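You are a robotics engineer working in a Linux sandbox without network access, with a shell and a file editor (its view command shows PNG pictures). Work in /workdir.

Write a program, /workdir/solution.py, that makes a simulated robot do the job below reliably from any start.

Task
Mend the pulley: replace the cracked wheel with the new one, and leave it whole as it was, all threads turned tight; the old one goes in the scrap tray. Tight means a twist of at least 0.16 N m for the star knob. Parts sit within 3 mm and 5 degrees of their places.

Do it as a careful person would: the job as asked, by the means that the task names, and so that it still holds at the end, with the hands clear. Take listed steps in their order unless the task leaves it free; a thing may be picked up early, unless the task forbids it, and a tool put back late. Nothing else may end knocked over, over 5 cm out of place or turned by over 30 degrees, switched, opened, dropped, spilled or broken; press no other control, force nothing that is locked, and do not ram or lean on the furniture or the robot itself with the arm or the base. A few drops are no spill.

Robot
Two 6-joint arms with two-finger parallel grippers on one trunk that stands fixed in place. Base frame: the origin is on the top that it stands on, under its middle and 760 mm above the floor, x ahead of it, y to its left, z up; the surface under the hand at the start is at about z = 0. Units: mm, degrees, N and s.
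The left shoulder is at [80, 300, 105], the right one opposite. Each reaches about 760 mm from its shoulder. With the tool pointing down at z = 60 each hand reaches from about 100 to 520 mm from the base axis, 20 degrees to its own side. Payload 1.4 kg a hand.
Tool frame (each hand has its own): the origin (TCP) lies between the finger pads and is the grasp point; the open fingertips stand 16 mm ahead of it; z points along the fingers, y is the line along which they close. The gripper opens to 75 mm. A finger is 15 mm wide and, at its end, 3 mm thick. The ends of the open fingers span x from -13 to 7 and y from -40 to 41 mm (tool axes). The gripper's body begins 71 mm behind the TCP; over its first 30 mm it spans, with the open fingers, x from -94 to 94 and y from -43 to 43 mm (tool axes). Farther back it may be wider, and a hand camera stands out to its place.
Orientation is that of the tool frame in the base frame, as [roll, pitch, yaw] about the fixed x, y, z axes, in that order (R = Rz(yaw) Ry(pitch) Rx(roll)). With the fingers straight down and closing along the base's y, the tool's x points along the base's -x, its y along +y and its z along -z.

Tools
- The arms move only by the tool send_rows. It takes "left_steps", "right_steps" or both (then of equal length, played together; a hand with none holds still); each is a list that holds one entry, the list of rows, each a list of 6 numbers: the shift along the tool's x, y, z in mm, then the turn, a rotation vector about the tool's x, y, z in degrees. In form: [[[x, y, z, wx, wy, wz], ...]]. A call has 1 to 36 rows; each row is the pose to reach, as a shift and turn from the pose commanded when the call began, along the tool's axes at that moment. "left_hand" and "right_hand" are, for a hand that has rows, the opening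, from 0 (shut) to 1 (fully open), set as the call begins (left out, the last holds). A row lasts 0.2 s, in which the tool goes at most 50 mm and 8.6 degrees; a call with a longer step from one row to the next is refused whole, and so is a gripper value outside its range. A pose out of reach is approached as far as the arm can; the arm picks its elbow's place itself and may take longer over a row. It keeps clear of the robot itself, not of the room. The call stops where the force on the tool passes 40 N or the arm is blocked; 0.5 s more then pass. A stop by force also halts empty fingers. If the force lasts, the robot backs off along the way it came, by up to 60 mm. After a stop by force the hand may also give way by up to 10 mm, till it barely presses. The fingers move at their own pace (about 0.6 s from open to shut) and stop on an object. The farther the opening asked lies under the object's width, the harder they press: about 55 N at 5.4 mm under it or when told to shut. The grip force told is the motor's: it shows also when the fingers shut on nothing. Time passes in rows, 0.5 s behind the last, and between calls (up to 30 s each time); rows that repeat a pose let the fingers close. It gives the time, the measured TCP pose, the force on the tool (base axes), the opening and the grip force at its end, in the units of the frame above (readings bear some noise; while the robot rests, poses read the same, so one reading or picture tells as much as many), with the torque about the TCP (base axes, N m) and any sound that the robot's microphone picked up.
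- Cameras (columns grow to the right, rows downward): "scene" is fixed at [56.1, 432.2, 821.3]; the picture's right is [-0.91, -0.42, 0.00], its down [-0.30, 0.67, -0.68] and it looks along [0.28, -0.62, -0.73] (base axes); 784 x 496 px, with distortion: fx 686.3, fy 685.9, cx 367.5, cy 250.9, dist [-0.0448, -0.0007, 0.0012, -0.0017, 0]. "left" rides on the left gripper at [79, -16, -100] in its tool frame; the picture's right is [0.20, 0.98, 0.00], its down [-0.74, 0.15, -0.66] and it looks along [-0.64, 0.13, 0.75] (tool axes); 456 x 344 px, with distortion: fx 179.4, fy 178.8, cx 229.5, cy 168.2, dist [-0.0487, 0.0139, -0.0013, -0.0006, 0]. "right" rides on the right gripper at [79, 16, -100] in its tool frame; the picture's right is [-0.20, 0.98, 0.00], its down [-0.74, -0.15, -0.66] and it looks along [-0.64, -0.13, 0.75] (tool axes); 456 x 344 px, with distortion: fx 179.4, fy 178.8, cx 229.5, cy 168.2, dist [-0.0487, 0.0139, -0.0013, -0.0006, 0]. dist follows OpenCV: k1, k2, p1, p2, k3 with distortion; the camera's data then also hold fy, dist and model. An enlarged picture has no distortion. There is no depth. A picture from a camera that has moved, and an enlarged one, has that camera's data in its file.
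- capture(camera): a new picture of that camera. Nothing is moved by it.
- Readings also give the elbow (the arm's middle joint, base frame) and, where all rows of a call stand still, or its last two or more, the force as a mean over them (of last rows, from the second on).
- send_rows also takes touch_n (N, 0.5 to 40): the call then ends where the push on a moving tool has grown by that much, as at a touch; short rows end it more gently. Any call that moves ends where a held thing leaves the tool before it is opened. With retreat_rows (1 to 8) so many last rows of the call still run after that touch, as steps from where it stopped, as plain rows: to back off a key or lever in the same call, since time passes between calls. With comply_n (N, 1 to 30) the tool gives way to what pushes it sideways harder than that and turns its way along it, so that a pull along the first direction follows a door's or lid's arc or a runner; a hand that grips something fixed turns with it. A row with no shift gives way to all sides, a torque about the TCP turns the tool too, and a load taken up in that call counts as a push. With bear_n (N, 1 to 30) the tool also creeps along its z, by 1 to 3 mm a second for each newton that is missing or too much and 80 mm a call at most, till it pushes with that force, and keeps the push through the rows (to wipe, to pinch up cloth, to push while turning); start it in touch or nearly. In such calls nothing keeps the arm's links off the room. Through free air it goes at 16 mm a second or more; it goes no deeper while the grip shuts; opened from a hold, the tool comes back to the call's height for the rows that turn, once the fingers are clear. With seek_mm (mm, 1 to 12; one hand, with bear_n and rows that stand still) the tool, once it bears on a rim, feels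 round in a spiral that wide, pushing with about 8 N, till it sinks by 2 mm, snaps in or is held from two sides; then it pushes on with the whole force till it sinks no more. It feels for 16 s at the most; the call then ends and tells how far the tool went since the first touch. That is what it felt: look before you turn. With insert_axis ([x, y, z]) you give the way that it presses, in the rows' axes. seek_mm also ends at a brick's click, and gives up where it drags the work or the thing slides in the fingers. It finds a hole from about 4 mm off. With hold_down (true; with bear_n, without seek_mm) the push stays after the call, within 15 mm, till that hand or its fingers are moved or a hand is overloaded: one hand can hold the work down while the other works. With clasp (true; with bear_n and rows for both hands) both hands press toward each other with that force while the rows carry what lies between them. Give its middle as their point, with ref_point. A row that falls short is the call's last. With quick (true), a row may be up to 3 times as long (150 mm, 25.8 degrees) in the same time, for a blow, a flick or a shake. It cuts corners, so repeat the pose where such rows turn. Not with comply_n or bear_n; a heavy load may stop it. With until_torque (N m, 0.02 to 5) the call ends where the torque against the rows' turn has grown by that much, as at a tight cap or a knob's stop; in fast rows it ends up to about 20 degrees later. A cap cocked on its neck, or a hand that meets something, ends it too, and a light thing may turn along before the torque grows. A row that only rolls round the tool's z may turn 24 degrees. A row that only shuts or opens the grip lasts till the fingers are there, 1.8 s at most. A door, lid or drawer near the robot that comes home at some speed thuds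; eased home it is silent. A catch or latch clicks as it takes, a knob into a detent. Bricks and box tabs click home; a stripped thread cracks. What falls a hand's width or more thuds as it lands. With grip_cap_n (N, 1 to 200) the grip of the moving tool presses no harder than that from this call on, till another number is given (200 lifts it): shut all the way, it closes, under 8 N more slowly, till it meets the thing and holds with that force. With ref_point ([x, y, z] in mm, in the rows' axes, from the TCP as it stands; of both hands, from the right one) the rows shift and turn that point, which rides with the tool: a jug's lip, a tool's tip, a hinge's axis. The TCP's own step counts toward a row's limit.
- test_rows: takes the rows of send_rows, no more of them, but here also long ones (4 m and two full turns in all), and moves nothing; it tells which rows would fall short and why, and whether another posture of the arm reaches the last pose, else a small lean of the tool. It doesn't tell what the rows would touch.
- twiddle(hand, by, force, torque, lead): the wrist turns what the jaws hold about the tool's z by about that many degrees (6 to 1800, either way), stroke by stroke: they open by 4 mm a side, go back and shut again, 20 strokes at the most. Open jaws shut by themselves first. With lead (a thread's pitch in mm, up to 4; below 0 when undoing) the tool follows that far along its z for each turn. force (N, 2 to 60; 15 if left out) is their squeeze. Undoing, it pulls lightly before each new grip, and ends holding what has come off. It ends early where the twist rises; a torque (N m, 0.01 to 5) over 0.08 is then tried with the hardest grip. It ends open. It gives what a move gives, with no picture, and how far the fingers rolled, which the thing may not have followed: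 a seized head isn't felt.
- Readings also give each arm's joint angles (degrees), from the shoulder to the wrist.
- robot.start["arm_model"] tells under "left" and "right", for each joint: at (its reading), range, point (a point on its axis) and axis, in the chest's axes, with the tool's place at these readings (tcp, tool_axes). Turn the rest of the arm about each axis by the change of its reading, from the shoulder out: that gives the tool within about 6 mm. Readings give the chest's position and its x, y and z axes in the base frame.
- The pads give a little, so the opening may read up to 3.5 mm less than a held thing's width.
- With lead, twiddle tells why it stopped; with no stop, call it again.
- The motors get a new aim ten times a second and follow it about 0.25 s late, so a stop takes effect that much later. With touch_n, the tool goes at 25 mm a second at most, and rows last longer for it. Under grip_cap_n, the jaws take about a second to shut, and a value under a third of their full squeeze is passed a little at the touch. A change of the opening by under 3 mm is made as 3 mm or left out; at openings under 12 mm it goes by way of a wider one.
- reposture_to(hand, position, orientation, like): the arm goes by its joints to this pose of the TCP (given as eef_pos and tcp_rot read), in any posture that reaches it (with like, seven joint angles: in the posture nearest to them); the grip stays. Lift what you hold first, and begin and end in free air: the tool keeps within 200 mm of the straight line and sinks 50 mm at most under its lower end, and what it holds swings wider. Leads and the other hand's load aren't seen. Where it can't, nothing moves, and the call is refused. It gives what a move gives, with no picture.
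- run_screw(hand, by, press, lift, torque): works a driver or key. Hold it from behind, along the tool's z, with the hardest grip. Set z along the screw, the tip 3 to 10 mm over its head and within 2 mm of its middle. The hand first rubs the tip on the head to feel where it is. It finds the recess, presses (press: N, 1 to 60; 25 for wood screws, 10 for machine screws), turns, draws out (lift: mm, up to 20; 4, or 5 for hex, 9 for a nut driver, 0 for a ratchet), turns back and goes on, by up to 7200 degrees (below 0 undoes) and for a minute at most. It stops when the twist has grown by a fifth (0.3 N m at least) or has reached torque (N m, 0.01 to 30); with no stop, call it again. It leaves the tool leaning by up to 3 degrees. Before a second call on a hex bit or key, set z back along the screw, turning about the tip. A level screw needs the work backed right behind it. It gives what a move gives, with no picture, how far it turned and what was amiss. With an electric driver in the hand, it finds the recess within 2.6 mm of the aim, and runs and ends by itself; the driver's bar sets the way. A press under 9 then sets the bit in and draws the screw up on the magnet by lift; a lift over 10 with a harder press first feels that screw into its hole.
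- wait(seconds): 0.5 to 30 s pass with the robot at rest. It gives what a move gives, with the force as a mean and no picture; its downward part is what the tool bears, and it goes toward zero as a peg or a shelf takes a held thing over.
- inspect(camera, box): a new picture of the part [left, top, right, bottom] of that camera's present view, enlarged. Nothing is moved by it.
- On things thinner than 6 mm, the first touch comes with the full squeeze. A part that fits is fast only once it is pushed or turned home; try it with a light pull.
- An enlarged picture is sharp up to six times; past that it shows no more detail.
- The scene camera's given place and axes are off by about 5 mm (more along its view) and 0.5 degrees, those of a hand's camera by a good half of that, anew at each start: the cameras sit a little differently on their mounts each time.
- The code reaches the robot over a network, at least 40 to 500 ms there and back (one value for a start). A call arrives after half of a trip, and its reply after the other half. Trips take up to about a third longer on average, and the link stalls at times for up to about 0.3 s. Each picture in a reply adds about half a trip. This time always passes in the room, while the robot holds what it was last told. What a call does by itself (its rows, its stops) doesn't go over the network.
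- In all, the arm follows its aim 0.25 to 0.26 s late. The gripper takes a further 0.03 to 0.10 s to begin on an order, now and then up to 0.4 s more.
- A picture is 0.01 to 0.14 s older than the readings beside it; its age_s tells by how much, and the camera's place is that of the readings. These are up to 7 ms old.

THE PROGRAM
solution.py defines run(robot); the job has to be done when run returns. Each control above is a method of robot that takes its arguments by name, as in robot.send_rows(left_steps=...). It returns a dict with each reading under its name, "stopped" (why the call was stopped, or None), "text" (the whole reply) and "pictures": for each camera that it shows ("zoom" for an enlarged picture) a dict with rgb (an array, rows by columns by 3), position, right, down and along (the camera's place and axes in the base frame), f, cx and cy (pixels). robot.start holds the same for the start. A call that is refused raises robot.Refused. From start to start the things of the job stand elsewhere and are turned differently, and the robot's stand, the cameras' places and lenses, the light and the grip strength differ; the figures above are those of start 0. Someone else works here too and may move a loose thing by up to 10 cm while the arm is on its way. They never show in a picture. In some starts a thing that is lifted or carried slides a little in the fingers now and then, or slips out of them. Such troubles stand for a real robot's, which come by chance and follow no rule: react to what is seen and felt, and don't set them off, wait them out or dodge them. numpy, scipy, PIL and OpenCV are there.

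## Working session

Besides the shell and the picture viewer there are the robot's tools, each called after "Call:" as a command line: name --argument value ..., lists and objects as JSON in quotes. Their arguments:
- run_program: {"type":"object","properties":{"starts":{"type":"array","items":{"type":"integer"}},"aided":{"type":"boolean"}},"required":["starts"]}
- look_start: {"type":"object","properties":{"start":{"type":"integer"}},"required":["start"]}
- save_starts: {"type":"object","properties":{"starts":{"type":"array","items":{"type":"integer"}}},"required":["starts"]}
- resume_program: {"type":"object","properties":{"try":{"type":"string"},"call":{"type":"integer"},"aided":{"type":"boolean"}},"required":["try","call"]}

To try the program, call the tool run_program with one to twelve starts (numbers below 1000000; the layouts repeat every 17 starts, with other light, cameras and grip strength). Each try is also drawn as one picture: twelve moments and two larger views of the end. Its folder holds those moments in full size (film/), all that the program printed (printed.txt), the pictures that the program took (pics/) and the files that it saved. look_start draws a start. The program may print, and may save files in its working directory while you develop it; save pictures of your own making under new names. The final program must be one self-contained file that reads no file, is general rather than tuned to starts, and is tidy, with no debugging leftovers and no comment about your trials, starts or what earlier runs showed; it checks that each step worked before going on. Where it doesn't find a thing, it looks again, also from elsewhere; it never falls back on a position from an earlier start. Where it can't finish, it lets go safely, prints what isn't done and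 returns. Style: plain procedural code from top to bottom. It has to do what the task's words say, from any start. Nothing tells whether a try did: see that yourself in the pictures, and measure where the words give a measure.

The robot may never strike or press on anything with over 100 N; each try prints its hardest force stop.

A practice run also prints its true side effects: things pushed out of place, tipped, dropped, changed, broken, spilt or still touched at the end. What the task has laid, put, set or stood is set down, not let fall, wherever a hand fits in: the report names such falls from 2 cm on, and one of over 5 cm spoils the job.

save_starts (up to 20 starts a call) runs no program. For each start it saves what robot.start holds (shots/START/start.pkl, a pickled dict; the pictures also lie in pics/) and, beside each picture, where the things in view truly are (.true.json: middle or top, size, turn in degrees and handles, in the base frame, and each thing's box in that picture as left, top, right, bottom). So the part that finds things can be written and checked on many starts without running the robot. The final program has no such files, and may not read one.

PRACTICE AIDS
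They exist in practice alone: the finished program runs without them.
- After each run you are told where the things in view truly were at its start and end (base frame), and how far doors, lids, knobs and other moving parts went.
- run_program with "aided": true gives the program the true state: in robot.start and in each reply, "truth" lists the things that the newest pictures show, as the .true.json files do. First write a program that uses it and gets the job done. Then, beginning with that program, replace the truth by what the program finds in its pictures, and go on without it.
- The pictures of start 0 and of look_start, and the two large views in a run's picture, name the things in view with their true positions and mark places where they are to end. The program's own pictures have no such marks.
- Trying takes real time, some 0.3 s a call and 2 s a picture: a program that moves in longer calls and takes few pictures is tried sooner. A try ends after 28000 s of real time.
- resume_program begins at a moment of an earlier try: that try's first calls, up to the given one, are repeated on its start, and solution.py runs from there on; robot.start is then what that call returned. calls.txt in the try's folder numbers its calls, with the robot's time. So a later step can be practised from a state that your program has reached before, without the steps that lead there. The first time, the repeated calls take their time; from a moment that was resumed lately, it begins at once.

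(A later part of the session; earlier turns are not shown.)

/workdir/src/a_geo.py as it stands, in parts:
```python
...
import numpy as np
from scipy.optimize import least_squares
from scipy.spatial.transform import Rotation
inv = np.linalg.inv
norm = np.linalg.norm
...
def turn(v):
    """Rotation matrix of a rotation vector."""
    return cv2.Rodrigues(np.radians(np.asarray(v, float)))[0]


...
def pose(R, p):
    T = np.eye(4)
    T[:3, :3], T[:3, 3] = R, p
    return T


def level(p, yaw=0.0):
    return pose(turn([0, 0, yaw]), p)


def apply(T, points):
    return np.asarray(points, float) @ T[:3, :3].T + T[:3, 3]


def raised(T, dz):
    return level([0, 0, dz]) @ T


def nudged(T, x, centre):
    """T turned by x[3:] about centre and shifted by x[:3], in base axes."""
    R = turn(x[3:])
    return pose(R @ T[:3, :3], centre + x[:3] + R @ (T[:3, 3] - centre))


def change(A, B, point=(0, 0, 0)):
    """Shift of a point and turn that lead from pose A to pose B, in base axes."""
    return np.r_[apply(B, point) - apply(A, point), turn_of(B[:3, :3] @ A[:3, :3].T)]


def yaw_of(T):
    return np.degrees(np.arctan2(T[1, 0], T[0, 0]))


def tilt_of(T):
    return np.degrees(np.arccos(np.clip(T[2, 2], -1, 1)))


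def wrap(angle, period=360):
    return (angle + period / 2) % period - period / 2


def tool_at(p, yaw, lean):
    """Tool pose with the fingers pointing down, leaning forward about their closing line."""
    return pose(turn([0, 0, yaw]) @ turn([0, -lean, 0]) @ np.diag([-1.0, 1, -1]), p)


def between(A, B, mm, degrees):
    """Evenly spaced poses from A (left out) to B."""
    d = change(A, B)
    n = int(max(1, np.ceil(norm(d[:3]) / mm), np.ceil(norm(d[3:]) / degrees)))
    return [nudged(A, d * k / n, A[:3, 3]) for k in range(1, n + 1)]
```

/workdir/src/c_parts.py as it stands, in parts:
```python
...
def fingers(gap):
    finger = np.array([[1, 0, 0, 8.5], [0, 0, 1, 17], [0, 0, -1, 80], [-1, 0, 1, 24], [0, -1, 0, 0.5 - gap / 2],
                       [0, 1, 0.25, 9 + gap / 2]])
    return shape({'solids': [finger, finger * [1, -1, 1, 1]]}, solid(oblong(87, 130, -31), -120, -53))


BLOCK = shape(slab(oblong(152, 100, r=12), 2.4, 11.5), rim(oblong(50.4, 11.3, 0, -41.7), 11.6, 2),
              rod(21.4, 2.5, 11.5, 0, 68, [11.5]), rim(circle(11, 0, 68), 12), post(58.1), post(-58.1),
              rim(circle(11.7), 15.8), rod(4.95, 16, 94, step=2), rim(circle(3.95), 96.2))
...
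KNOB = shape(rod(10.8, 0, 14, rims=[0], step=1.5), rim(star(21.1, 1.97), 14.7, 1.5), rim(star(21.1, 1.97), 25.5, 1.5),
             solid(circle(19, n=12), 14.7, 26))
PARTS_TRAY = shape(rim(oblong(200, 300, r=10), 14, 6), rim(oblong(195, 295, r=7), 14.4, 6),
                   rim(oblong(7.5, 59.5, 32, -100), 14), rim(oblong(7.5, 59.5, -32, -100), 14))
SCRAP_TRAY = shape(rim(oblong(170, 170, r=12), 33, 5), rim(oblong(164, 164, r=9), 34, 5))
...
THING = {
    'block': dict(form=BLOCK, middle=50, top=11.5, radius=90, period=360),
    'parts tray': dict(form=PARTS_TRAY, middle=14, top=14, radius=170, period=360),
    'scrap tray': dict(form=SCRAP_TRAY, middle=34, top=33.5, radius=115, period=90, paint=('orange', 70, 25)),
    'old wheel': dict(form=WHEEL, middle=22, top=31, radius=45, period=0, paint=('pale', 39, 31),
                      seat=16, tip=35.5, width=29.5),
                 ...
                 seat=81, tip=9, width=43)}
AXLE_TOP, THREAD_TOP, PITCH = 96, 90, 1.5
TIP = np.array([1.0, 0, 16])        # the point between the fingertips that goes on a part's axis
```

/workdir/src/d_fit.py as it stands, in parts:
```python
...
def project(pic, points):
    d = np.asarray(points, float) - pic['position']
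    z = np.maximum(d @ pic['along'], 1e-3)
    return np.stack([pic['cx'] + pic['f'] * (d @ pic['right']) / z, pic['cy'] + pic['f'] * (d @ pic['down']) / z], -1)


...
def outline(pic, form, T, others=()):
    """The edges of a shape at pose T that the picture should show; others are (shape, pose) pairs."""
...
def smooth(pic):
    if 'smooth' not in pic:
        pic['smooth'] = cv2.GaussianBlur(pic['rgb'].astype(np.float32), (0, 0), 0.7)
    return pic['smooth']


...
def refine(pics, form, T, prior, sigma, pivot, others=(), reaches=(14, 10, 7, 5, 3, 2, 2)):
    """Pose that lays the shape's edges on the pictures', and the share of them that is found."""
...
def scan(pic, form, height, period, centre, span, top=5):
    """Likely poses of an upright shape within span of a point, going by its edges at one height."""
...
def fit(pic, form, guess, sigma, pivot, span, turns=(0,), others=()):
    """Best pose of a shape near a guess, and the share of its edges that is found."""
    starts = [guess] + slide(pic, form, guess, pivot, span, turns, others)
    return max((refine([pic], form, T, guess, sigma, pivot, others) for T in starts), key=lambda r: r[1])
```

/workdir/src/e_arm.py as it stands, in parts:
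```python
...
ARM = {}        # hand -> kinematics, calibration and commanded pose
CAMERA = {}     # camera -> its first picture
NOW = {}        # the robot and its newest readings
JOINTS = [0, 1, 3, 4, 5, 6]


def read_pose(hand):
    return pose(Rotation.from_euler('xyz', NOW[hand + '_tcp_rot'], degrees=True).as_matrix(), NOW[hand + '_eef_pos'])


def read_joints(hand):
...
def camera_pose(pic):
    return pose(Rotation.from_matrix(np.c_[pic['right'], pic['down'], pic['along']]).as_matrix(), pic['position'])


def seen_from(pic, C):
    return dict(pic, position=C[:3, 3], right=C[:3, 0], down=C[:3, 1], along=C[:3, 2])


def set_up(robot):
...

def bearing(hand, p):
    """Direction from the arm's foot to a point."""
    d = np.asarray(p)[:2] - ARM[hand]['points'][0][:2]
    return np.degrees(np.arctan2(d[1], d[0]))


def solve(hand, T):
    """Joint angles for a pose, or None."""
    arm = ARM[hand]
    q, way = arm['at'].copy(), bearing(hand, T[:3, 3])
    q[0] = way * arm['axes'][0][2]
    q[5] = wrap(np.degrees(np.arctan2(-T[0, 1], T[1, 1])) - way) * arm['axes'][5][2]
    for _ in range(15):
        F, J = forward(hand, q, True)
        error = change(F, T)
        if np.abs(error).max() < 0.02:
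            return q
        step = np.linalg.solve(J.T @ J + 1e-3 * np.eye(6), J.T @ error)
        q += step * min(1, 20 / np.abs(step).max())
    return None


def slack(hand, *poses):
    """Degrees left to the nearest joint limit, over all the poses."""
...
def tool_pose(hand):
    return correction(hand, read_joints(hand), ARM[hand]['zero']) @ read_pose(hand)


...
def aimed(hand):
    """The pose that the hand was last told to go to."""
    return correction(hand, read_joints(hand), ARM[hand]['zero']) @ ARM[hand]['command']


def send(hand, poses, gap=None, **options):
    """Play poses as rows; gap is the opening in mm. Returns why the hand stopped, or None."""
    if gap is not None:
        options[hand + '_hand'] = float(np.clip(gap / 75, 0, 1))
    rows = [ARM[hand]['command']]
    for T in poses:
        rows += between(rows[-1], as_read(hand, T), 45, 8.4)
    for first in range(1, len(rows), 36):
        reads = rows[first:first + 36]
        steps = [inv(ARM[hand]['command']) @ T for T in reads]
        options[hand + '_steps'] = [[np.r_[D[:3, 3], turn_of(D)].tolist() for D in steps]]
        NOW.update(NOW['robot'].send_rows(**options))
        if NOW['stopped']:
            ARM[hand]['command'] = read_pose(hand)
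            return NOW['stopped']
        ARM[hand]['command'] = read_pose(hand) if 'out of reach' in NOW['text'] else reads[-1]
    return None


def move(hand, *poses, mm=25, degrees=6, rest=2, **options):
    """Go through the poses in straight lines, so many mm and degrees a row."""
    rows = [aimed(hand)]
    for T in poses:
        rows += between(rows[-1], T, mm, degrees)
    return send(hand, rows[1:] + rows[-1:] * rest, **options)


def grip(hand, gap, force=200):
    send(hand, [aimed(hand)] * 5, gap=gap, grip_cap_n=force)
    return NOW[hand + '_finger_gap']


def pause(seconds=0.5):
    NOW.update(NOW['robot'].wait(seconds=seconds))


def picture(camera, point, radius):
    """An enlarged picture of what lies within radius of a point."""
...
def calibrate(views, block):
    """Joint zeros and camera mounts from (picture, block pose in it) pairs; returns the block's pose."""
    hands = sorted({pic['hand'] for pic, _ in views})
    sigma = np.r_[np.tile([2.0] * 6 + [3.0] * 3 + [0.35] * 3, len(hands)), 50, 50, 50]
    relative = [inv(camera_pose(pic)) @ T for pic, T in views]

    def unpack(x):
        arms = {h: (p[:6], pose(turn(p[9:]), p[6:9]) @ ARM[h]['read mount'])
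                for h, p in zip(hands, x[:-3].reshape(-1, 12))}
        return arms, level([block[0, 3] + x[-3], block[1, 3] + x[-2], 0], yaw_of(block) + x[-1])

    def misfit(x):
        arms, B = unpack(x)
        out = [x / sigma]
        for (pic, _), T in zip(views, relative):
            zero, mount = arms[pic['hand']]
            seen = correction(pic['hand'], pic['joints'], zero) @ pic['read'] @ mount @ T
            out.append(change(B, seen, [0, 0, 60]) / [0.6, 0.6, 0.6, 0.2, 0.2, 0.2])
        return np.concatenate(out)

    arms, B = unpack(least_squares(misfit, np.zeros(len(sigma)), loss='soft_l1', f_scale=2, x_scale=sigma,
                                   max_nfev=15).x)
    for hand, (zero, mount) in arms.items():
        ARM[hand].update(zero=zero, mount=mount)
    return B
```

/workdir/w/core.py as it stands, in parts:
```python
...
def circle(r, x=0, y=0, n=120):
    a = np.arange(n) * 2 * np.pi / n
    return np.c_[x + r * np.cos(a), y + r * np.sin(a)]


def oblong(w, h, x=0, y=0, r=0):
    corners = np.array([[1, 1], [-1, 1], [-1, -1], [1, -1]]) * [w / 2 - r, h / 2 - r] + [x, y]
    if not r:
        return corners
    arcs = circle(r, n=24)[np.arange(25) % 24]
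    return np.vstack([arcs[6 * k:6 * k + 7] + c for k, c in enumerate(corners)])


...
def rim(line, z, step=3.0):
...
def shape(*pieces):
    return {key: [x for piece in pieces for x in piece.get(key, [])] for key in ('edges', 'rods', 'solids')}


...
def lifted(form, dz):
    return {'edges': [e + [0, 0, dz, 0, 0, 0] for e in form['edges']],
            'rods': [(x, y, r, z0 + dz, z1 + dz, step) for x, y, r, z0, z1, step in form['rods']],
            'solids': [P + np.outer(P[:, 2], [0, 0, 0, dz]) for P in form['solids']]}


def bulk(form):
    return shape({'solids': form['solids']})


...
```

```bash
cd /workdir; df -h . | tail -1; python3 - <<'E'
import re
p='src/c_parts.py';s=open(p).read()
s=s.replace("""rim(oblong(7.5, 59.5, 32, -100), 14), rim(oblong(7.5, 59.5, -32, -100), 14))""",
"""rim(oblong(7.5, 59.5, 32, -100), 14), rim(oblong(7.5, 59.5, -32, -100), 14),
                   rim(circle(4.5, 42.5, -25.5), 12.5), rim(circle(4.5, -42.5, -25.5), 12.5))""")
s=s.replace("""AXLE_TOP, THREAD_TOP, PITCH""","""# hue, its spread, least and most saturation
PAINT = {'red': (2, 14, 0.45, 1), 'orange': (21, 11, 0.55, 1), 'brass': (43, 14, 0.45, 1), 'blue': (220, 25, 0.35, 1),
         'pale': (0, 180, 0, 0.45)}
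AXLE_TOP, THREAD_TOP, PITCH""")
open(p,'w').write(s)

p='src/a_geo.py';s=open(p).read()
s=s.replace('''def tilt_of(T):''','''def heading(T):
    """Yaw of a tool pose."""
    return np.degrees(np.arctan2(-T[0, 1], T[1, 1]))


def tilt_of(T):''')
open(p,'w').write(s)

p='src/e_arm.py';s=open(p).read()
s=s.replace("wrap(np.degrees(np.arctan2(-T[0, 1], T[1, 1])) - way)","wrap(heading(T) - way)")
s=s.replace('''JOINTS = [0, 1, 3, 4, 5, 6]
''','''JOINTS = [0, 1, 3, 4, 5, 6]
OTHER = {'left': 'right', 'right': 'left'}


class Mishap(Exception):
    """Something went wrong that a new attempt may put right."""
''')
s=s.replace('''def bearing(hand, p):
    """Direction from the arm's foot to a point."""
    d = np.asarray(p)[:2] - ARM[hand]['points'][0][:2]
''','''def foot(hand):
    return ARM[hand]['points'][0] * [1, 1, 0]


def bearing(hand, p):
    """Direction from the arm's foot to a point."""
    d = p - foot(hand)
''')
s=s.replace('''        if NOW['stopped']:
            ARM[hand]['command'] = read_pose(hand)
            return NOW['stopped']
        ARM[hand]['command'] = read_pose(hand) if 'out of reach' in NOW['text'] else reads[-1]
    return None
''','''        stopped = NOW['stopped']
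        ARM[hand]['command'] = read_pose(hand) if stopped or 'out of reach' in NOW['text'] else reads[-1]
        if stopped and held_by(hand):
            pause(1)
        check_hold(hand)
        if stopped:
            return stopped
    return None
''')
s=s.replace("[aimed(hand)] * 5, gap=gap","[aimed(hand)] * 3, gap=gap")
s=s.replace('''    """Joint zeros and camera mounts from (picture, block pose in it) pairs; returns the block's pose."""''',
'''    """Joint zeros and camera mounts from (picture, block pose in it) pairs; returns the block's pose, or None
    if the views disagree."""''')
s=s.replace('''    arms, B = unpack(least_squares(misfit, np.zeros(len(sigma)), loss='soft_l1', f_scale=2, x_scale=sigma,
                                   max_nfev=15).x)
''','''    best = least_squares(misfit, np.zeros(len(sigma)), loss='soft_l1', f_scale=2, x_scale=sigma, max_nfev=15)
    if (norm(best.fun[len(sigma):].reshape(-1, 6), axis=1) > 10).sum() > 2:
        return None
    arms, B = unpack(best.x)
''')
open(p,'w').write(s.rstrip()+'\n')
E
cat > src/f_see.py <<'E'


# ---------------------------------------------------------------- keeping track of the things

PLACE = {}      # thing that stands free -> its pose
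SEATED = {}     # part on the axle -> its height there
HELD = {}       # part in a hand -> (hand, its pose in the tool frame)
LOST = {}       # thing that has to be looked for -> the point where to begin


def where(name):
    if name in HELD:
        return tool_pose(HELD[name][0]) @ HELD[name][1]
    if name in SEATED:
        return PLACE['block'] @ level([0, 0, SEATED[name]])
    return PLACE[name]


def on_axle(height):
    return apply(PLACE['block'], [0, 0, height])


def note(name, record, value):
    for other in (PLACE, SEATED, HELD, LOST):
        other.pop(name, None)
    record[name] = value


def lose(name, why):
    note(name, LOST, where(name)[:3, 3] * [1, 1, 0])
    raise Mishap(f'the {name} {why}')


def held_by(hand):
    return [name for name, (holder, _) in HELD.items() if holder == hand]


def check_hold(hand):
    for name in held_by(hand):
        if NOW[hand + '_finger_gap'] < THING[name]['width'] - 10:
            pause(2)
            lose(name, 'slipped out of the fingers')


def middle_of(name, T):
    return apply(T, [0, 0, THING[name]['middle']])


def form_of(name):
    if name != 'block':
        return THING[name]['form']
    return shape(BLOCK, *[lifted(bulk(KNOB) if part == 'knob' else THING[part]['form'], z) for part, z in SEATED.items()])


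def in_the_way(name):
    """Shapes and poses of all that may hide a thing."""
    others = [other for other in (*PLACE, *HELD) if other != name and not (other == 'block' and name in SEATED)]
    return ([(form_of(other), where(other)) for other in others]
            + [(fingers(NOW[hand + '_finger_gap']), tool_pose(hand)) for hand in ARM])


def painted(pic, name, T):
    """Whether the picture has a thing's colour where the thing would show it."""
    if 'paint' not in THING[name]:
        return True
    paint, radius, height = THING[name]['paint']
    ring = outline(pic, shape(rim(circle(radius), height)), T, in_the_way(name))
    if not len(ring):
        return False
    u, v = project(pic, apply(T, ring[:, :3])).astype(int).T
    hue, saturation, _ = cv2.cvtColor(smooth(pic)[None, v, u], cv2.COLOR_RGB2HSV)[0].T
    wanted, spread, least, most = PAINT[paint]
    return ((np.abs(wrap(hue - wanted)) <= spread) & (least <= saturation) & (saturation <= most)).mean() > 0.3


def match(pic, name, guess, sigma, span):
    """Best pose of a thing near a guess, and how well the picture bears it out (0 to 1)."""
    sigma = np.r_[sigma[:5], sigma[5] if THING[name]['period'] else 0.1]
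    turns = {60: range(-30, 30, 10), 0: [0]}.get(THING[name]['period'], [-5, 0, 5])
    T, share = fit(pic, form_of(name), guess, sigma, [0, 0, THING[name]['middle']], span, turns, in_the_way(name))
    return T, share * painted(pic, name, T)


def measure(pic, name, guess, sigma, span=10):
    """Pose of a thing that a picture shows near a guess, or None."""
    T, share = match(pic, name, guess, sigma, span)
    return T if share > 0.55 else None


def likely(pic, name, centre, span):
    """Poses at which a picture may show a thing within span of a point, the best first."""
    thing = THING[name]
    found = [match(pic, name, guess, [20, 20, 8, 4, 4, 30], 8)
             for guess in scan(pic, thing['form'], thing['top'], thing['period'], centre, span)]
    return [T for T, share in sorted(found, key=lambda r: -r[1]) if share > 0.5]


def sight(hand, name, sigma=(20, 20, 4, 1.5, 1.5, 60), span=15):
    """Pose of a thing in a new picture of the place where it should be, or None."""
    guess = where(name)
    pic = picture(hand, middle_of(name, guess), 1.1 * THING[name]['radius'] + span)
    return measure(pic, name, guess, sigma, span)


def confirm(hand, name):
    """Look whether a thing is still in its place, and bring that up to date."""
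    T = sight(hand, name)
    if T is None:
        lose(name, 'is not where it was')
    PLACE[name] = T


def height_on_axle(hand, name):
    """Height at which a part that should be on the axle is seen there."""
    confirm(hand, 'block')
    T = sight(hand, name, [0.3, 0.3, 4, 0.3, 0.3, 60], 5)
    if T is None:
        lose(name, 'is not on the axle')
    return (inv(PLACE['block']) @ T)[2, 3]
E
cat > src/g_way.py <<'E'


# ---------------------------------------------------------------- finding the way

FINGER = [(-6, 0, 16), (8, 0, 16), (-6, 4, 16), (8, 4, 16), (-12, 9, 0), (8, 9, 0), (-25, 16, -30), (8, 16, -30)]
BODY = ([(x, y, -71) for x in (-94, -47, 0, 47, 94) for y in (-43, 0, 43)]
        + [(x, y, -53) for x in (-70, -30, 10) for y in (-65, 0, 65)] + [(110, y, -85) for y in (-40, 0, 40)])
ROOM = 22       # mm by which the open fingers are wider than a part


def edge_points(name, T):
    return apply(T, np.vstack(THING[name]['form']['edges'])[:, :3])


def hand_points(hand, gap):
    """Points on the outside of a hand and of what it holds, in the tool frame."""
    return np.vstack([BODY, *[[(x, side * (gap / 2 + y), z) for x, y, z in FINGER] for side in (-1, 1)],
                      *[edge_points(name, HELD[name][1])[::6] for name in held_by(hand)]])


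def obstacles(*ignored):
    """Points on all that stands about."""
    names = [name for name in (*PLACE, *(SEATED if 'block' in PLACE else ())) if name not in ignored]
    return np.vstack([np.zeros((1, 3))] + [edge_points(name, where(name)) for name in names])


def crowding(points, cloud, margin):
    """How much the points come within a margin of the obstacles, which reach down to the table."""
    d = points[:, None] - cloud
    d[..., 2] = d[..., 2].clip(0)
    return np.square((1 - norm(d, axis=2).min(1) / margin).clip(0)).sum()


def headroom(points, cloud):
    """How far points have to rise to pass well over all that is near them."""
    d = cloud - points[:, None]
    ground = 95 if LOST else 4
    return max(0, 20 + d[..., 2][norm(d[..., :2], axis=2) < 30].max(initial=ground - points[:, 2].min()))


def take_up_sag(hand):
    """Count the place where the soft arm has come to rest as the one it was sent to."""
    ARM[hand]['command'] = pose(ARM[hand]['command'][:3, :3], read_pose(hand)[:3, 3])


def travel(hand, T, gap=None):
    """Go to a pose, or to over it where something stands there, passing over all that is in the way."""
    points, cloud = hand_points(hand, gap or NOW[hand + '_finger_gap']), obstacles()
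    way = [aimed(hand)] + between(aimed(hand), T, 20, 7)
    least = np.array([U[2, 3] + headroom(apply(U, points), cloud) for U in way])
    heights = maximum_filter1d(least, 3)
    heights = np.minimum(np.maximum.accumulate(heights), np.maximum.accumulate(heights[::-1])[::-1])
    poses = [raised(U, z - U[2, 3]) for U, z in zip(way + [T], np.r_[heights, least[-1]])]
    if move(hand, *poses, degrees=8, gap=gap):
        move(hand, raised(aimed(hand), 20))
        raise Mishap(f'the {hand} hand was stopped on its way')
    take_up_sag(hand)


def lookout(hand, point):
    """A pose from which the hand's camera has a point and its surroundings in view."""
    way = bearing(hand, point)
    distance = np.clip(norm((point - foot(hand))[:2]) - 90, 125, 350)
    return tool_at(foot(hand) + turn([0, 0, way]) @ [distance, 0, 170], way, 20)


def station(hand, T):
    """Bring a hand to a pose unless it is about there; an empty one opens wide."""
    if norm(change(aimed(hand), T)) > 15:
        travel(hand, T, None if held_by(hand) else 75)


def retire(hand):
    station(hand, lookout(hand, foot(hand) + [290, 0, 0]))


# ---------------------------------------------------------------- searching

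SPOTS = [np.array([x, y, 0.0]) for x, y in
         [(350, 0), (350, 240), (350, -240), (170, 0), (190, 200), (190, -200), (520, 0), (520, 240), (520, -240),
          (270, 440), (270, -420)]]
# views of the block for the calibration: turn from the arm's own direction, lean, distance and height
VIEWS = [(0, 20, 90, 180), (-50, 25, 60, 160), (-80, 10, 30, 150), (-30, 0, 60, 150), (30, 30, 20, 160),
         (60, 0, 50, 150), (80, 15, 30, 150), (0, 12, 10, 150)]


def look_over(point):
    """Bring the camera that suits best to a view of a point; returns its hand."""
    hand = min(ARM, key=lambda hand: norm(point - foot(hand)) + 200 * len(held_by(hand)))
    retire(OTHER[hand])
    station(hand, lookout(hand, point))
    return hand


def find_on_axle(name):
    """Whether a part that fell near the axle has slid down on it."""
    hand, height = look_over(on_axle(0)), THREAD_TOP if name == 'knob' else THING[name]['seat']
    guess = PLACE['block'] @ level([0, 0, height])
    T = measure(picture(hand, middle_of(name, guess), THING[name]['radius'] + 20), name, guess, [1, 1, 5, 1, 1, 20])
    if T is None or norm(T[:2, 3] - guess[:2, 3]) > 3:
        return False
    note(name, SEATED, (inv(PLACE['block']) @ T)[2, 3])
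    return True


def find(name):
    """Look for a thing, first where it was last, then all over the table."""
    start = LOST[name]
    if 'seat' in THING[name] and norm(start - on_axle(0)) < 30 and find_on_axle(name):
        return
    for spot in [start] + sorted(SPOTS, key=lambda spot: norm(spot - start)):
        pic = picture(look_over(spot), spot, 130 + THING[name]['radius'])
        for guess in likely(pic, name, spot, 130)[:2]:
            hand = look_over(guess[:3, 3])
            pic = picture(hand, middle_of(name, guess), 1.1 * THING[name]['radius'] + 20)
            T, share = match(pic, name, guess, [20, 20, 8, 3, 3, 30], 20)
            if share > 0.65:
                note(name, PLACE, T)
                return
    raise RuntimeError(f'the {name} is nowhere to be seen')


def survey():
    """Look at the block from many sides, to learn how far the arms truly are from their readings."""
    views = []
    for hand in ARM:
        retire(OTHER[hand])
        way, seen = bearing(hand, on_axle(0)), []
        for turned, lean, back, height in VIEWS:
            T = tool_at(on_axle(0) * [1, 1, 0] + turn([0, 0, way + turned]) @ [-back, 0, height], way + turned, lean)
            poses = [level(turn([0, 0, way]) @ [-pull, 0, 0]) @ T for pull in range(0, 200, 15)]
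            travel(hand, next((T for T in poses if slack(hand, T) > 4), lookout(hand, on_axle(0))))
            pic = picture(hand, on_axle(35), 95)
            B = measure(pic, 'block', PLACE['block'], [10, 10, 10, 4, 4, 4], 30)
            if B is not None:
                seen.append((pic, B))
        if len(seen) < 6:
            lose('block', 'is not where it was')
        views += seen
    B = calibrate(views, PLACE['block'])
    if B is None:
        lose('block', 'did not stand still')
    PLACE['block'] = B
    return True
E
git mv src/g_hand.py src/h_hand.py 2>/dev/null || mv src/g_hand.py src/h_hand.py
sed -i 's/^from scipy.optimize import least_squares/from scipy.ndimage import maximum_filter1d\nfrom scipy.optimize import least_squares/' src/a_geo.py
cat > src/h_hand.py <<'E'


# ---------------------------------------------------------------- handling

SQUEEZE = 30    # N


def gripping(p, yaw, lean):
    """Tool pose with the fingertips round a point."""
    return tool_at(p, yaw, lean) @ level(-TIP)


def placing(name, p, yaw):
    """Tool pose, turned to that yaw, that holds the part in the hand upright with its underside at a point."""
    relative = inv(HELD[name][1])
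    return level(p, yaw - heading(relative)) @ relative


def spun(T, centre, angle):
    return nudged(T, np.r_[0, 0, 0, 0, 0, angle], centre)


def lengthwise(hand, T):
    """Yaw with which a hand can close across something long that lies at that pose."""
    return yaw_of(T) + 180 * (abs(wrap(yaw_of(T) - bearing(hand, T[:3, 3]))) > 105)


def yaw_at_axle(hand, name):
    return lengthwise(hand, PLACE['block']) if name == 'cover' else bearing(hand, on_axle(0))


def push(hand):
    """Upward force on the hand."""
    return NOW[hand + '_ft_force'][2]


def close_in(hand, T, point=TIP):
    """Come down on a pose, taking out on the way what the soft joints leave. Ends early at a touch; returns how far
    over the pose the hand is."""
    spare, free = 4, []
    while spare:
        error, aim, before = change(tool_pose(hand), T, point), aimed(hand), tool_pose(hand)[2, 3]
        if error[2] > -1.2 and norm(error[:2]) < 0.7:
            break
        down = np.clip(min(-2.5, 0.5 * error[2]), error[2], 0) if error[2] < 0 else 0
        step = np.r_[0.7 * error[:2], down, 0.7 * error[3:] * (np.abs(error[3:]) > 0.45)]
        free.append(push(hand))
        if move(hand, nudged(aim, step, apply(aim, point)), mm=5) or push(hand) > max(0, np.median(free)) + 7:
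            move(hand, raised(aimed(hand), 3))
            break
        spare -= before - tool_pose(hand)[2, 3] < 1
    take_up_sag(hand)
    return -change(tool_pose(hand), T, point)[2]


def lower(hand, distance):
    """Lower the hand till it bears on something, which should be after that distance. Returns by how much it
    stopped short of there."""
    goal, free = tool_pose(hand)[2, 3] - distance, [max(0, push(hand))]
    while (left := tool_pose(hand)[2, 3] - goal) > -15:
        step = np.clip(min(left - 4, distance - left - 3), 2, 7)
        stopped = move(hand, raised(aimed(hand), -step), mm=3)
        left, force = tool_pose(hand)[2, 3] - goal, push(hand) - np.median(free[-3:])
        if stopped or force > (5 if left < 3 else 11):
            break
        if force < 2.5:
            free.append(push(hand))
    return left


def draw_up(hand, distance):
    """Lift the hand; goes back down and returns False if what it holds will not come."""
    start, gone = aimed(hand), 0
    while gone < distance:
        gone = min(distance, gone + np.clip(gone, 3, 15))
        if move(hand, raised(start, gone), mm=4) or push(hand) < -9:
            move(hand, start, mm=4)
            return False
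    return True


def clasp(hand, name, force=SQUEEZE):
    """Shut the fingers on a part."""
    if abs(grip(hand, 0, force) - THING[name]['width'] + 1) > 5:
        grip(hand, THING[name]['width'] + ROOM)
        lose('block' if name in SEATED else name, 'is not under the fingers')


def release(hand, name, record, value):
    """Open the fingers and lift them clear."""
    note(name, record, value)
    grip(hand, THING[name]['width'] + ROOM)
    travel(hand, aimed(hand))


def grasp(hand, name):
    """The best pose in which a hand can take a part, such that it can also hold it over the axle."""
    part, T = THING[name], where(name)
    p = np.maximum(apply(T, [0, 0, part['tip']]), [-np.inf, -np.inf, 3])
    points, cloud, options = hand_points(hand, part['width'] + ROOM), obstacles(name), []
    way, turns = (lengthwise(hand, T), [0]) if name == 'cover' else (bearing(hand, p), range(-90, 91, 15))
    for lean in range(10, 41, 5):
        over = slack(hand, gripping(on_axle(AXLE_TOP + 22 + part['tip']), yaw_at_axle(hand, name), lean))
        for turned in turns:
            G = gripping(p, way + turned, lean)
            cost = 10 * crowding(apply(G, points), cloud, 10) + abs(turned) / 60 + abs(lean - 20) / 10
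            options.append((cost + max(0, 6 - min(over, slack(hand, G, raised(G, 30)))), G))
    return min(options, key=lambda option: option[0])[1]


def reach_for(hand, name, G):
    """Bring the open fingers round a part, at a pose that a look from just above it puts right."""
    travel(hand, G, THING[name]['width'] + ROOM)
    before = where(name)
    confirm(hand, 'block' if name in SEATED else name)
    shift = change(before, where(name), [0, 0, THING[name]['tip']]) * [1, 1, 1, 0, 0, name == 'cover']
    if norm(shift) > 20:
        raise Mishap(f'the {name} has moved')
    if close_in(hand, nudged(G, shift, apply(G, TIP))) > 6:
        lose('block' if name in SEATED else name, 'is not under the fingers')


def take(hand, name):
    reach_for(hand, name, grasp(hand, name))
    clasp(hand, name)
    height, state = where(name)[2, 3], SEATED.get(name)
    note(name, HELD, (hand, inv(tool_pose(hand)) @ where(name)))
    if not draw_up(hand, 12 if state is None else AXLE_TOP + 8 - height):
        release(hand, name, *((PLACE, where(name)) if state is None else (SEATED, state)))
        raise Mishap(f'the {name} does not come up')


def feel_in_hand(hand, name):
    """Bring a held part's place between the fingers up to date; returns the picture that shows it."""
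    guess = where(name)
    pic = picture(hand, middle_of(name, guess), THING[name]['radius'] + 18)
    T = measure(pic, name, guess, [5, 5, 5, 6, 6, 30])
    if T is None:
        return None
    HELD[name] = hand, inv(tool_pose(hand)) @ T
    return pic


def resting_pose(hand, name, tray):
    """Tool pose that sets the held part down on a free place in a tray."""
    points, options = hand_points(hand, THING[name]['width'] + ROOM), []
    if name == 'cover':
        rails = PLACE[tray] @ level([0, -100, 14])
        G = placing(name, rails[:3, 3], lengthwise(hand, rails))
        if not crowding(apply(G, points), obstacles(tray), 6):
            return G
    spots = [(0, 0)] if tray == 'scrap tray' else [(u, v) for u in range(-60, 61, 20) for v in range(-40, 121, 20)]
    cloud = obstacles()
    for u, v in spots:
        p = apply(PLACE[tray], [u, v, 4])
        for turned in (0, -35, 35):
            G = placing(name, p, bearing(hand, p) + turned)
            options.append((crowding(apply(G, points), cloud, 25) + abs(turned) / 200 + norm(p - on_axle(0)) / 500, G))
    return min(options, key=lambda option: option[0])[1]


def set_down(hand, name, tray):
    G = resting_pose(hand, name, tray)
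    travel(hand, raised(G, 20))
    before = PLACE[tray]
    confirm(hand, tray)
    if norm(change(before, PLACE[tray])) > 15:
        raise Mishap(f'the {tray} has moved')
    p = apply(PLACE[tray] @ inv(before), (G @ HELD[name][1])[:3, 3])
    feel_in_hand(hand, name)
    close_in(hand, placing(name, p + [0, 0, 9], heading(G)), HELD[name][1][:3, 3])
    if lower(hand, where(name)[2, 3] - p[2]) > 10:
        raise Mishap(f'something is in the way of the {name}')
    move(hand, raised(aimed(hand), 1))
    release(hand, name, PLACE, where(name))
    confirm(hand, name)


def watch(hand, name):
    """Measure a held part and the block against each other, with both hands' cameras."""
    B = measure(picture(hand, on_axle(75), 85), 'block', PLACE['block'], [10, 10, 10, 2, 2, 4])
    if B is None:
        lose('block', 'is not where it was')
    PLACE['block'] = B
    pics = [feel_in_hand(hand, name)]
    if pics[0] is None:
        check_hold(hand)
        raise Mishap(f'the {name} cannot be made out in the hand')
    side = picture(OTHER[hand], on_axle(75), 85)
    seen = measure(side, 'block', B, [10, 10, 10, 2, 2, 4])
    if seen is not None:
        pics.append(seen_from(side, B @ inv(seen) @ camera_pose(side)))
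    T, share = refine(pics, THING[name]['form'], where(name), where(name), [5, 5, 5, 6, 6, 0.1],
                      [0, 0, THING[name]['middle']], in_the_way(name), (5, 3, 2, 2))
    if share > 0.55:
        HELD[name] = hand, inv(tool_pose(hand)) @ T
    return inv(PLACE['block']) @ where(name)


def over_axle(name, height):
    """Pose of the hand that puts its part square over the axle, with its underside at that height."""
    relative = inv(PLACE['block']) @ where(name)
    relative = pose(turn(np.degrees(np.cross(relative[:3, 2], [0, 0, 1]))), [0, 0, 0]) @ relative
    yaw = 180 * round(yaw_of(relative) / 180) if name == 'cover' else yaw_of(relative)
    return PLACE['block'] @ level([0, 0, height], yaw) @ inv(HELD[name][1])


def thread_on(hand, name, seat):
    """Line a held part up over the axle's tip and lower it to its seat."""
    relative = watch(hand, name)
    for _ in range(4):
        close_in(hand, over_axle(name, AXLE_TOP + 2), HELD[name][1][:3, 3])
        relative = watch(hand, name)
        if norm(relative[:2, 3]) < 1 and tilt_of(relative) < 1.5:
            break
    short = lower(hand, relative[2, 3] - seat)
    for _ in range(4):
        if short < 3 or short > AXLE_TOP - 3 - seat:
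            break
        start = raised(aimed(hand), 1.5)
        move(hand, spun(start, on_axle(0), 3), spun(start, on_axle(0), -3), start, degrees=2)
        short = lower(hand, where(name)[2, 3] - on_axle(seat)[2])
    if abs(short) > 4:
        move(hand, raised(aimed(hand), AXLE_TOP + 10 - seat - short), mm=4)
        raise Mishap(f'the {name} does not go on the axle')


def mount(hand, name):
    way = bearing(OTHER[hand], on_axle(0))
    station(OTHER[hand], tool_at(on_axle(0) + turn([0, 0, way]) @ [-150, 0, 190], way, 40))
    travel(hand, placing(name, on_axle(AXLE_TOP + 14), yaw_at_axle(hand, name)))
    if name == 'knob':
        thread_on(hand, name, THREAD_TOP)
        note(name, SEATED, THREAD_TOP)
        retire(OTHER[hand])
        twist(hand, wrap(bearing(hand, on_axle(0)) - 60 - heading(aimed(hand))))
        release(hand, name, SEATED, SEATED[name])
    else:
        thread_on(hand, name, THING[name]['seat'])
        move(hand, raised(aimed(hand), 1))
        release(hand, name, SEATED, THING[name]['seat'])
    SEATED[name] = height_on_axle(hand, name)
E
cat > src/i_knob.py <<'E'


# ---------------------------------------------------------------- the knob

def stance(hand):
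    """Lean and half the sweep with which a hand can turn the knob and lift it off."""
    p = on_axle(THREAD_TOP + THING['knob']['tip'])
    for swing in (60, 45, 30, 15):
        for lean in (20, 25, 30, 15):
            ends = [gripping(p, bearing(hand, p) + turned, lean) for turned in (-swing, swing)]
            if slack(hand, *ends, *[raised(G, 28) for G in ends]) > 3:
                return lean, swing
    raise RuntimeError('the knob is out of reach')


def round_knob(hand, turned, lean):
    return gripping(on_axle(SEATED['knob'] + THING['knob']['tip']), bearing(hand, on_axle(0)) + turned, lean)


def regrip(hand, turned, lean, look, force):
    """Let go of the knob, go round it and take it anew, if asked after a look at how high it stands."""
    start, angle = aimed(hand), wrap(bearing(hand, on_axle(0)) + turned - heading(aimed(hand)))
    poses = [spun(start, on_axle(0), a) for a in np.linspace(0, angle, int(abs(angle) / 8) + 2)[1:-1]]
    if send(hand, [start] * 4 + poses + [round_knob(hand, turned, lean)] * 3, gap=60, grip_cap_n=200):
        raise Mishap('the hand was stopped on its way round the knob')
    if look:
        SEATED['knob'] = height_on_axle(hand, 'knob')
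        close_in(hand, round_knob(hand, turned, lean))
    clasp(hand, 'knob', force)


def twist(hand, angle, rate=8, torque=0.2):
    """Turn the knob in the fingers, following its thread. Returns whether its resistance ended the turn."""
    start, before = aimed(hand), heading(tool_pose(hand))
    poses = [raised(spun(start, on_axle(0), a), a * PITCH / 360)
             for a in np.linspace(0, angle, int(np.ceil(abs(angle) / rate)) + 1)[1:]]
    stopped = send(hand, poses + poses[-1:], until_torque=torque)
    SEATED['knob'] += wrap(heading(tool_pose(hand)) - before) * PITCH / 360
    return bool(stopped)


def unscrew(hand):
    """Undo the knob till it comes off in the hand."""
    lean, swing = stance(hand)
    reach_for(hand, 'knob', round_knob(hand, -swing, lean))
    for count in range(2700 // swing):
        regrip(hand, -swing, lean, count % 5 == 0, SQUEEZE if count == 0 else 20)
        blocked = twist(hand, 2 * swing, 8 if count else 3.5, 0.45)
        if SEATED['knob'] > THREAD_TOP - 1.7:
            if draw_up(hand, 12):
                note('knob', HELD, (hand, inv(tool_pose(hand)) @ raised(where('knob'), 12)))
                return
            if blocked:
                twist(hand, -swing)
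    release(hand, 'knob', SEATED, SEATED['knob'])
    raise RuntimeError('the knob does not come off')


def tighten(hand, lean, swing, idle):
    """Turn the knob on in small steps till its resistance has risen well over that of the free thread."""
    regrip(hand, swing / 2, lean, True, SQUEEZE)
    start = aimed(hand)
    for angle in np.arange(1.5, swing, 1.5):
        move(hand, spun(start, on_axle(0), -angle))
        if NOW[hand + '_torque'][2] > idle + 0.3:
            return True
    return False


def screw_down(hand):
    """Run the knob down on the cover and turn it tight."""
    retire(OTHER[hand])
    (lean, swing), seat, idle = stance(hand), THING['knob']['seat'], []
    reach_for(hand, 'knob', round_knob(hand, swing, lean))
    for count in range(2700 // swing):
        regrip(hand, swing, lean, count % 5 == 0, 20)
        if not twist(hand, -2 * swing, 3.5 if SEATED['knob'] < seat + 2 else 8):
            idle.append(NOW[hand + '_torque'][2])
        elif tighten(hand, lean, swing, np.median(idle or [0.1])):
            release(hand, 'knob', SEATED, SEATED['knob'])
            if height_on_axle(hand, 'knob') > seat + 2:
                raise RuntimeError('the knob is stuck above its seat')
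            return True
    release(hand, 'knob', SEATED, SEATED['knob'])
    raise RuntimeError('the knob does not get tight')
E
cat > src/y_job.py <<'E'


# ---------------------------------------------------------------- the job

def arrived(name, goal):
    if goal == 'block':
        return name in SEATED and (name == 'knob' or abs(SEATED[name] - THING[name]['seat']) < 3)
    if name not in PLACE:
        return False
    if goal == 'scrap tray':
        return np.abs((inv(PLACE[goal]) @ PLACE[name])[:2, 3]).max() < 42 and tilt_of(PLACE[name]) < 15
    return norm(PLACE[name][:3, 3] - on_axle(0)) > 90 + THING[name]['radius']


def bring(hand, name, goal):
    """Bring a part to the block's axle or to a tray."""
    if not arrived(name, goal):
        if name not in HELD and goal != 'block':
            retire(OTHER[hand])
        if name == 'knob' and name in SEATED:
            unscrew(hand)
        elif name not in HELD:
            take(hand, name)
        if goal == 'block':
            mount(hand, name)
        else:
            set_down(hand, name, goal)
    return arrived(name, goal)


def look_round():
    """Find the new wheel and the trays, beginning in front of the arms."""
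    for name, y in (('new wheel', 240), ('parts tray', 240), ('scrap tray', -240)):
        if name not in PLACE:
            note(name, LOST, np.array([350.0, y, 0]))
            find(name)
    return True


def check_scrap():
    """See that the old wheel still lies in the scrap tray."""
    if 'old wheel' not in HELD:
        hand = look_over(PLACE['scrap tray'][:3, 3])
        confirm(hand, 'scrap tray')
        confirm(hand, 'old wheel')
    return bring('right', 'old wheel', 'scrap tray')


def persist(step, *arguments):
    """Do a step till it has worked, looking for what is lost before each attempt."""
    for _ in range(10):
        try:
            for name in sorted(LOST, key=lambda name: name != 'block'):
                find(name)
            if step(*arguments):
                return
        except Mishap as mishap:
            print(f'Trying again: {mishap}.')
    raise RuntimeError('too many attempts have failed')


def stand_back():
    """Set down what is still held, and take both hands away."""
    for hand in ARM:
        try:
            for name in held_by(hand):
                lower(hand, where(name)[2, 3])
                release(hand, name, PLACE, where(name))
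            if NOW[hand + '_grasp_force'] > 5:
                grip(hand, 65)
            retire(hand)
        except (Mishap, NOW['robot'].Refused) as trouble:
            print(f'The {hand} hand could not be taken away: {trouble}.')


STEPS = [('measure the arms at the block', survey),
         ('find the new wheel and the trays', look_round),
         ('take the knob off', bring, 'left', 'knob', 'parts tray'),
         ('take the cover off', bring, 'left', 'cover', 'parts tray'),
         ('take the spacer off', bring, 'left', 'spacer', 'parts tray'),
         ('put the old wheel in the scrap tray', bring, 'right', 'old wheel', 'scrap tray'),
         ('fit the new wheel', bring, 'left', 'new wheel', 'block'),
         ('fit the spacer', bring, 'left', 'spacer', 'block'),
         ('fit the cover', bring, 'left', 'cover', 'block'),
         ('set the knob on', bring, 'left', 'knob', 'block'),
         ('turn the knob tight', screw_down, 'left'),
         ('check the scrap tray', check_scrap)]


def run(robot):
    set_up(robot)
    SEATED.update({name: THING[name]['seat'] for name in ('old wheel', 'spacer', 'cover', 'knob')})
    guesses = likely(CAMERA['scene'], 'block', np.array([280.0, 0, 0]), 200)
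    LOST['block'] = guesses[0][:3, 3] * [1, 1, 0] if guesses else SPOTS[0]
    steps = list(STEPS)
    try:
        while steps:
            persist(*steps[0][1:])
            steps.pop(0)
        print('The pulley is mended.')
    except (RuntimeError, robot.Refused) as trouble:
        print(f'Stopped: {trouble}. Not done: {"; ".join(step[0] for step in steps)}.')
    stand_back()
E
cat w/t13.py | head -40
```

```text
/dev/vda        252G  2.0G   80G   3% /
from ov import *
import core,pickle,json,glob
def undist(p):
    K=np.array([[p['f'],0,p['cx']],[0,p['fy'],p['cy']],[0,0,1]]);K2=K.copy();K2[1,1]=p['f']
    return dict(p,rgb=cv2.undistort(p['rgb'],K,np.array(p['dist']),None,K2))
def samp(pic,name,T):
    _,r,z=THING[name]['paint'];uv=np.rint(project(pic,apply(T,np.c_[circle(r,n=24),np.full(24,z)]))).astype(int)
    h,w=pic['rgb'].shape[:2];uv=uv[(uv>=0).all(1)&(uv<[w,h]).all(1)];c=pic['rgb'][uv[:,1],uv[:,0]]
    hsv=cv2.cvtColor(c[None].astype(np.float32)/255,cv2.COLOR_RGB2HSV)[0];hsv[:,0]=wrap(hsv[:,0]-90)+90;return np.median(hsv,0)
core.SEATED.update({'old wheel':16,'spacer':60,'cover':72,'knob':81})
out={k:[] for k in('knob','old wheel','scrap tray','new wheel','table','spacer')}
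for s in range(17):
    st=pickle.load(open(f'/workdir/shots/{s}/start.pkl','rb'));pic=undist(st['pictures']['scene'])
    tr={t['name']:t for f in glob.glob(f'/workdir/shots/{s}/pics/*.true.json') for t in json.load(open(f))['things'] if 'centre' in t}
    g=tr['pulley cover'];B,q=fit(pic,form_of('block'),level(g['centre'][:2]+[0],g['yaw']),[20,20,5,1,1,8],[0,0,50],25)
    out['knob'].append(samp(pic,'knob',raised(B,81)));out['old wheel'].append(samp(pic,'old wheel',raised(B,16)));out['table'].append(samp(pic,'spacer',level([-110,0,0])@B))
    for n in('scrap tray','new wheel'):
        if n in tr:
            g=tr[n];T,q=fit(pic,form_of(n),level(g['centre'][:2]+[g['foot_top_z'][0]],g['yaw']),[20,20,5,1,1,8],[0,0,30],25)
            if q>.7: out[n].append(samp(pic,n,T))
for l in load(12):
    for n,T,q,g,S in l['fits']:
        if n=='spacer': out[n].append(samp(l['pic'],n,T))
for k,v in out.items(): print(k,' '.join(f'{a[0]:.0f}/{a[1]:.2f}' for a in v))
core.ARM.update(load(10,'arm.pkl'))
for h in('left','right'):
    print(h,core.ARM[h]['range'].tolist());o=core.ARM[h]['points'][0]
    for lean in (0,10,20,30,40):
        print(' lean',lean,end=': ')
        for z in (25,110,150,190):
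            for ry in (0,-60 if h=='left' else 60,-90 if h=='left' else 90):
                ok=[r for r in range(40,620,20) if slack(h,tool_at([o[0]+r,o[1],z],ry,lean))>3]
                print(f'z{z}y{ry}:',(min(ok),max(ok)) if ok else None,end=' ')
        print()
    break
```

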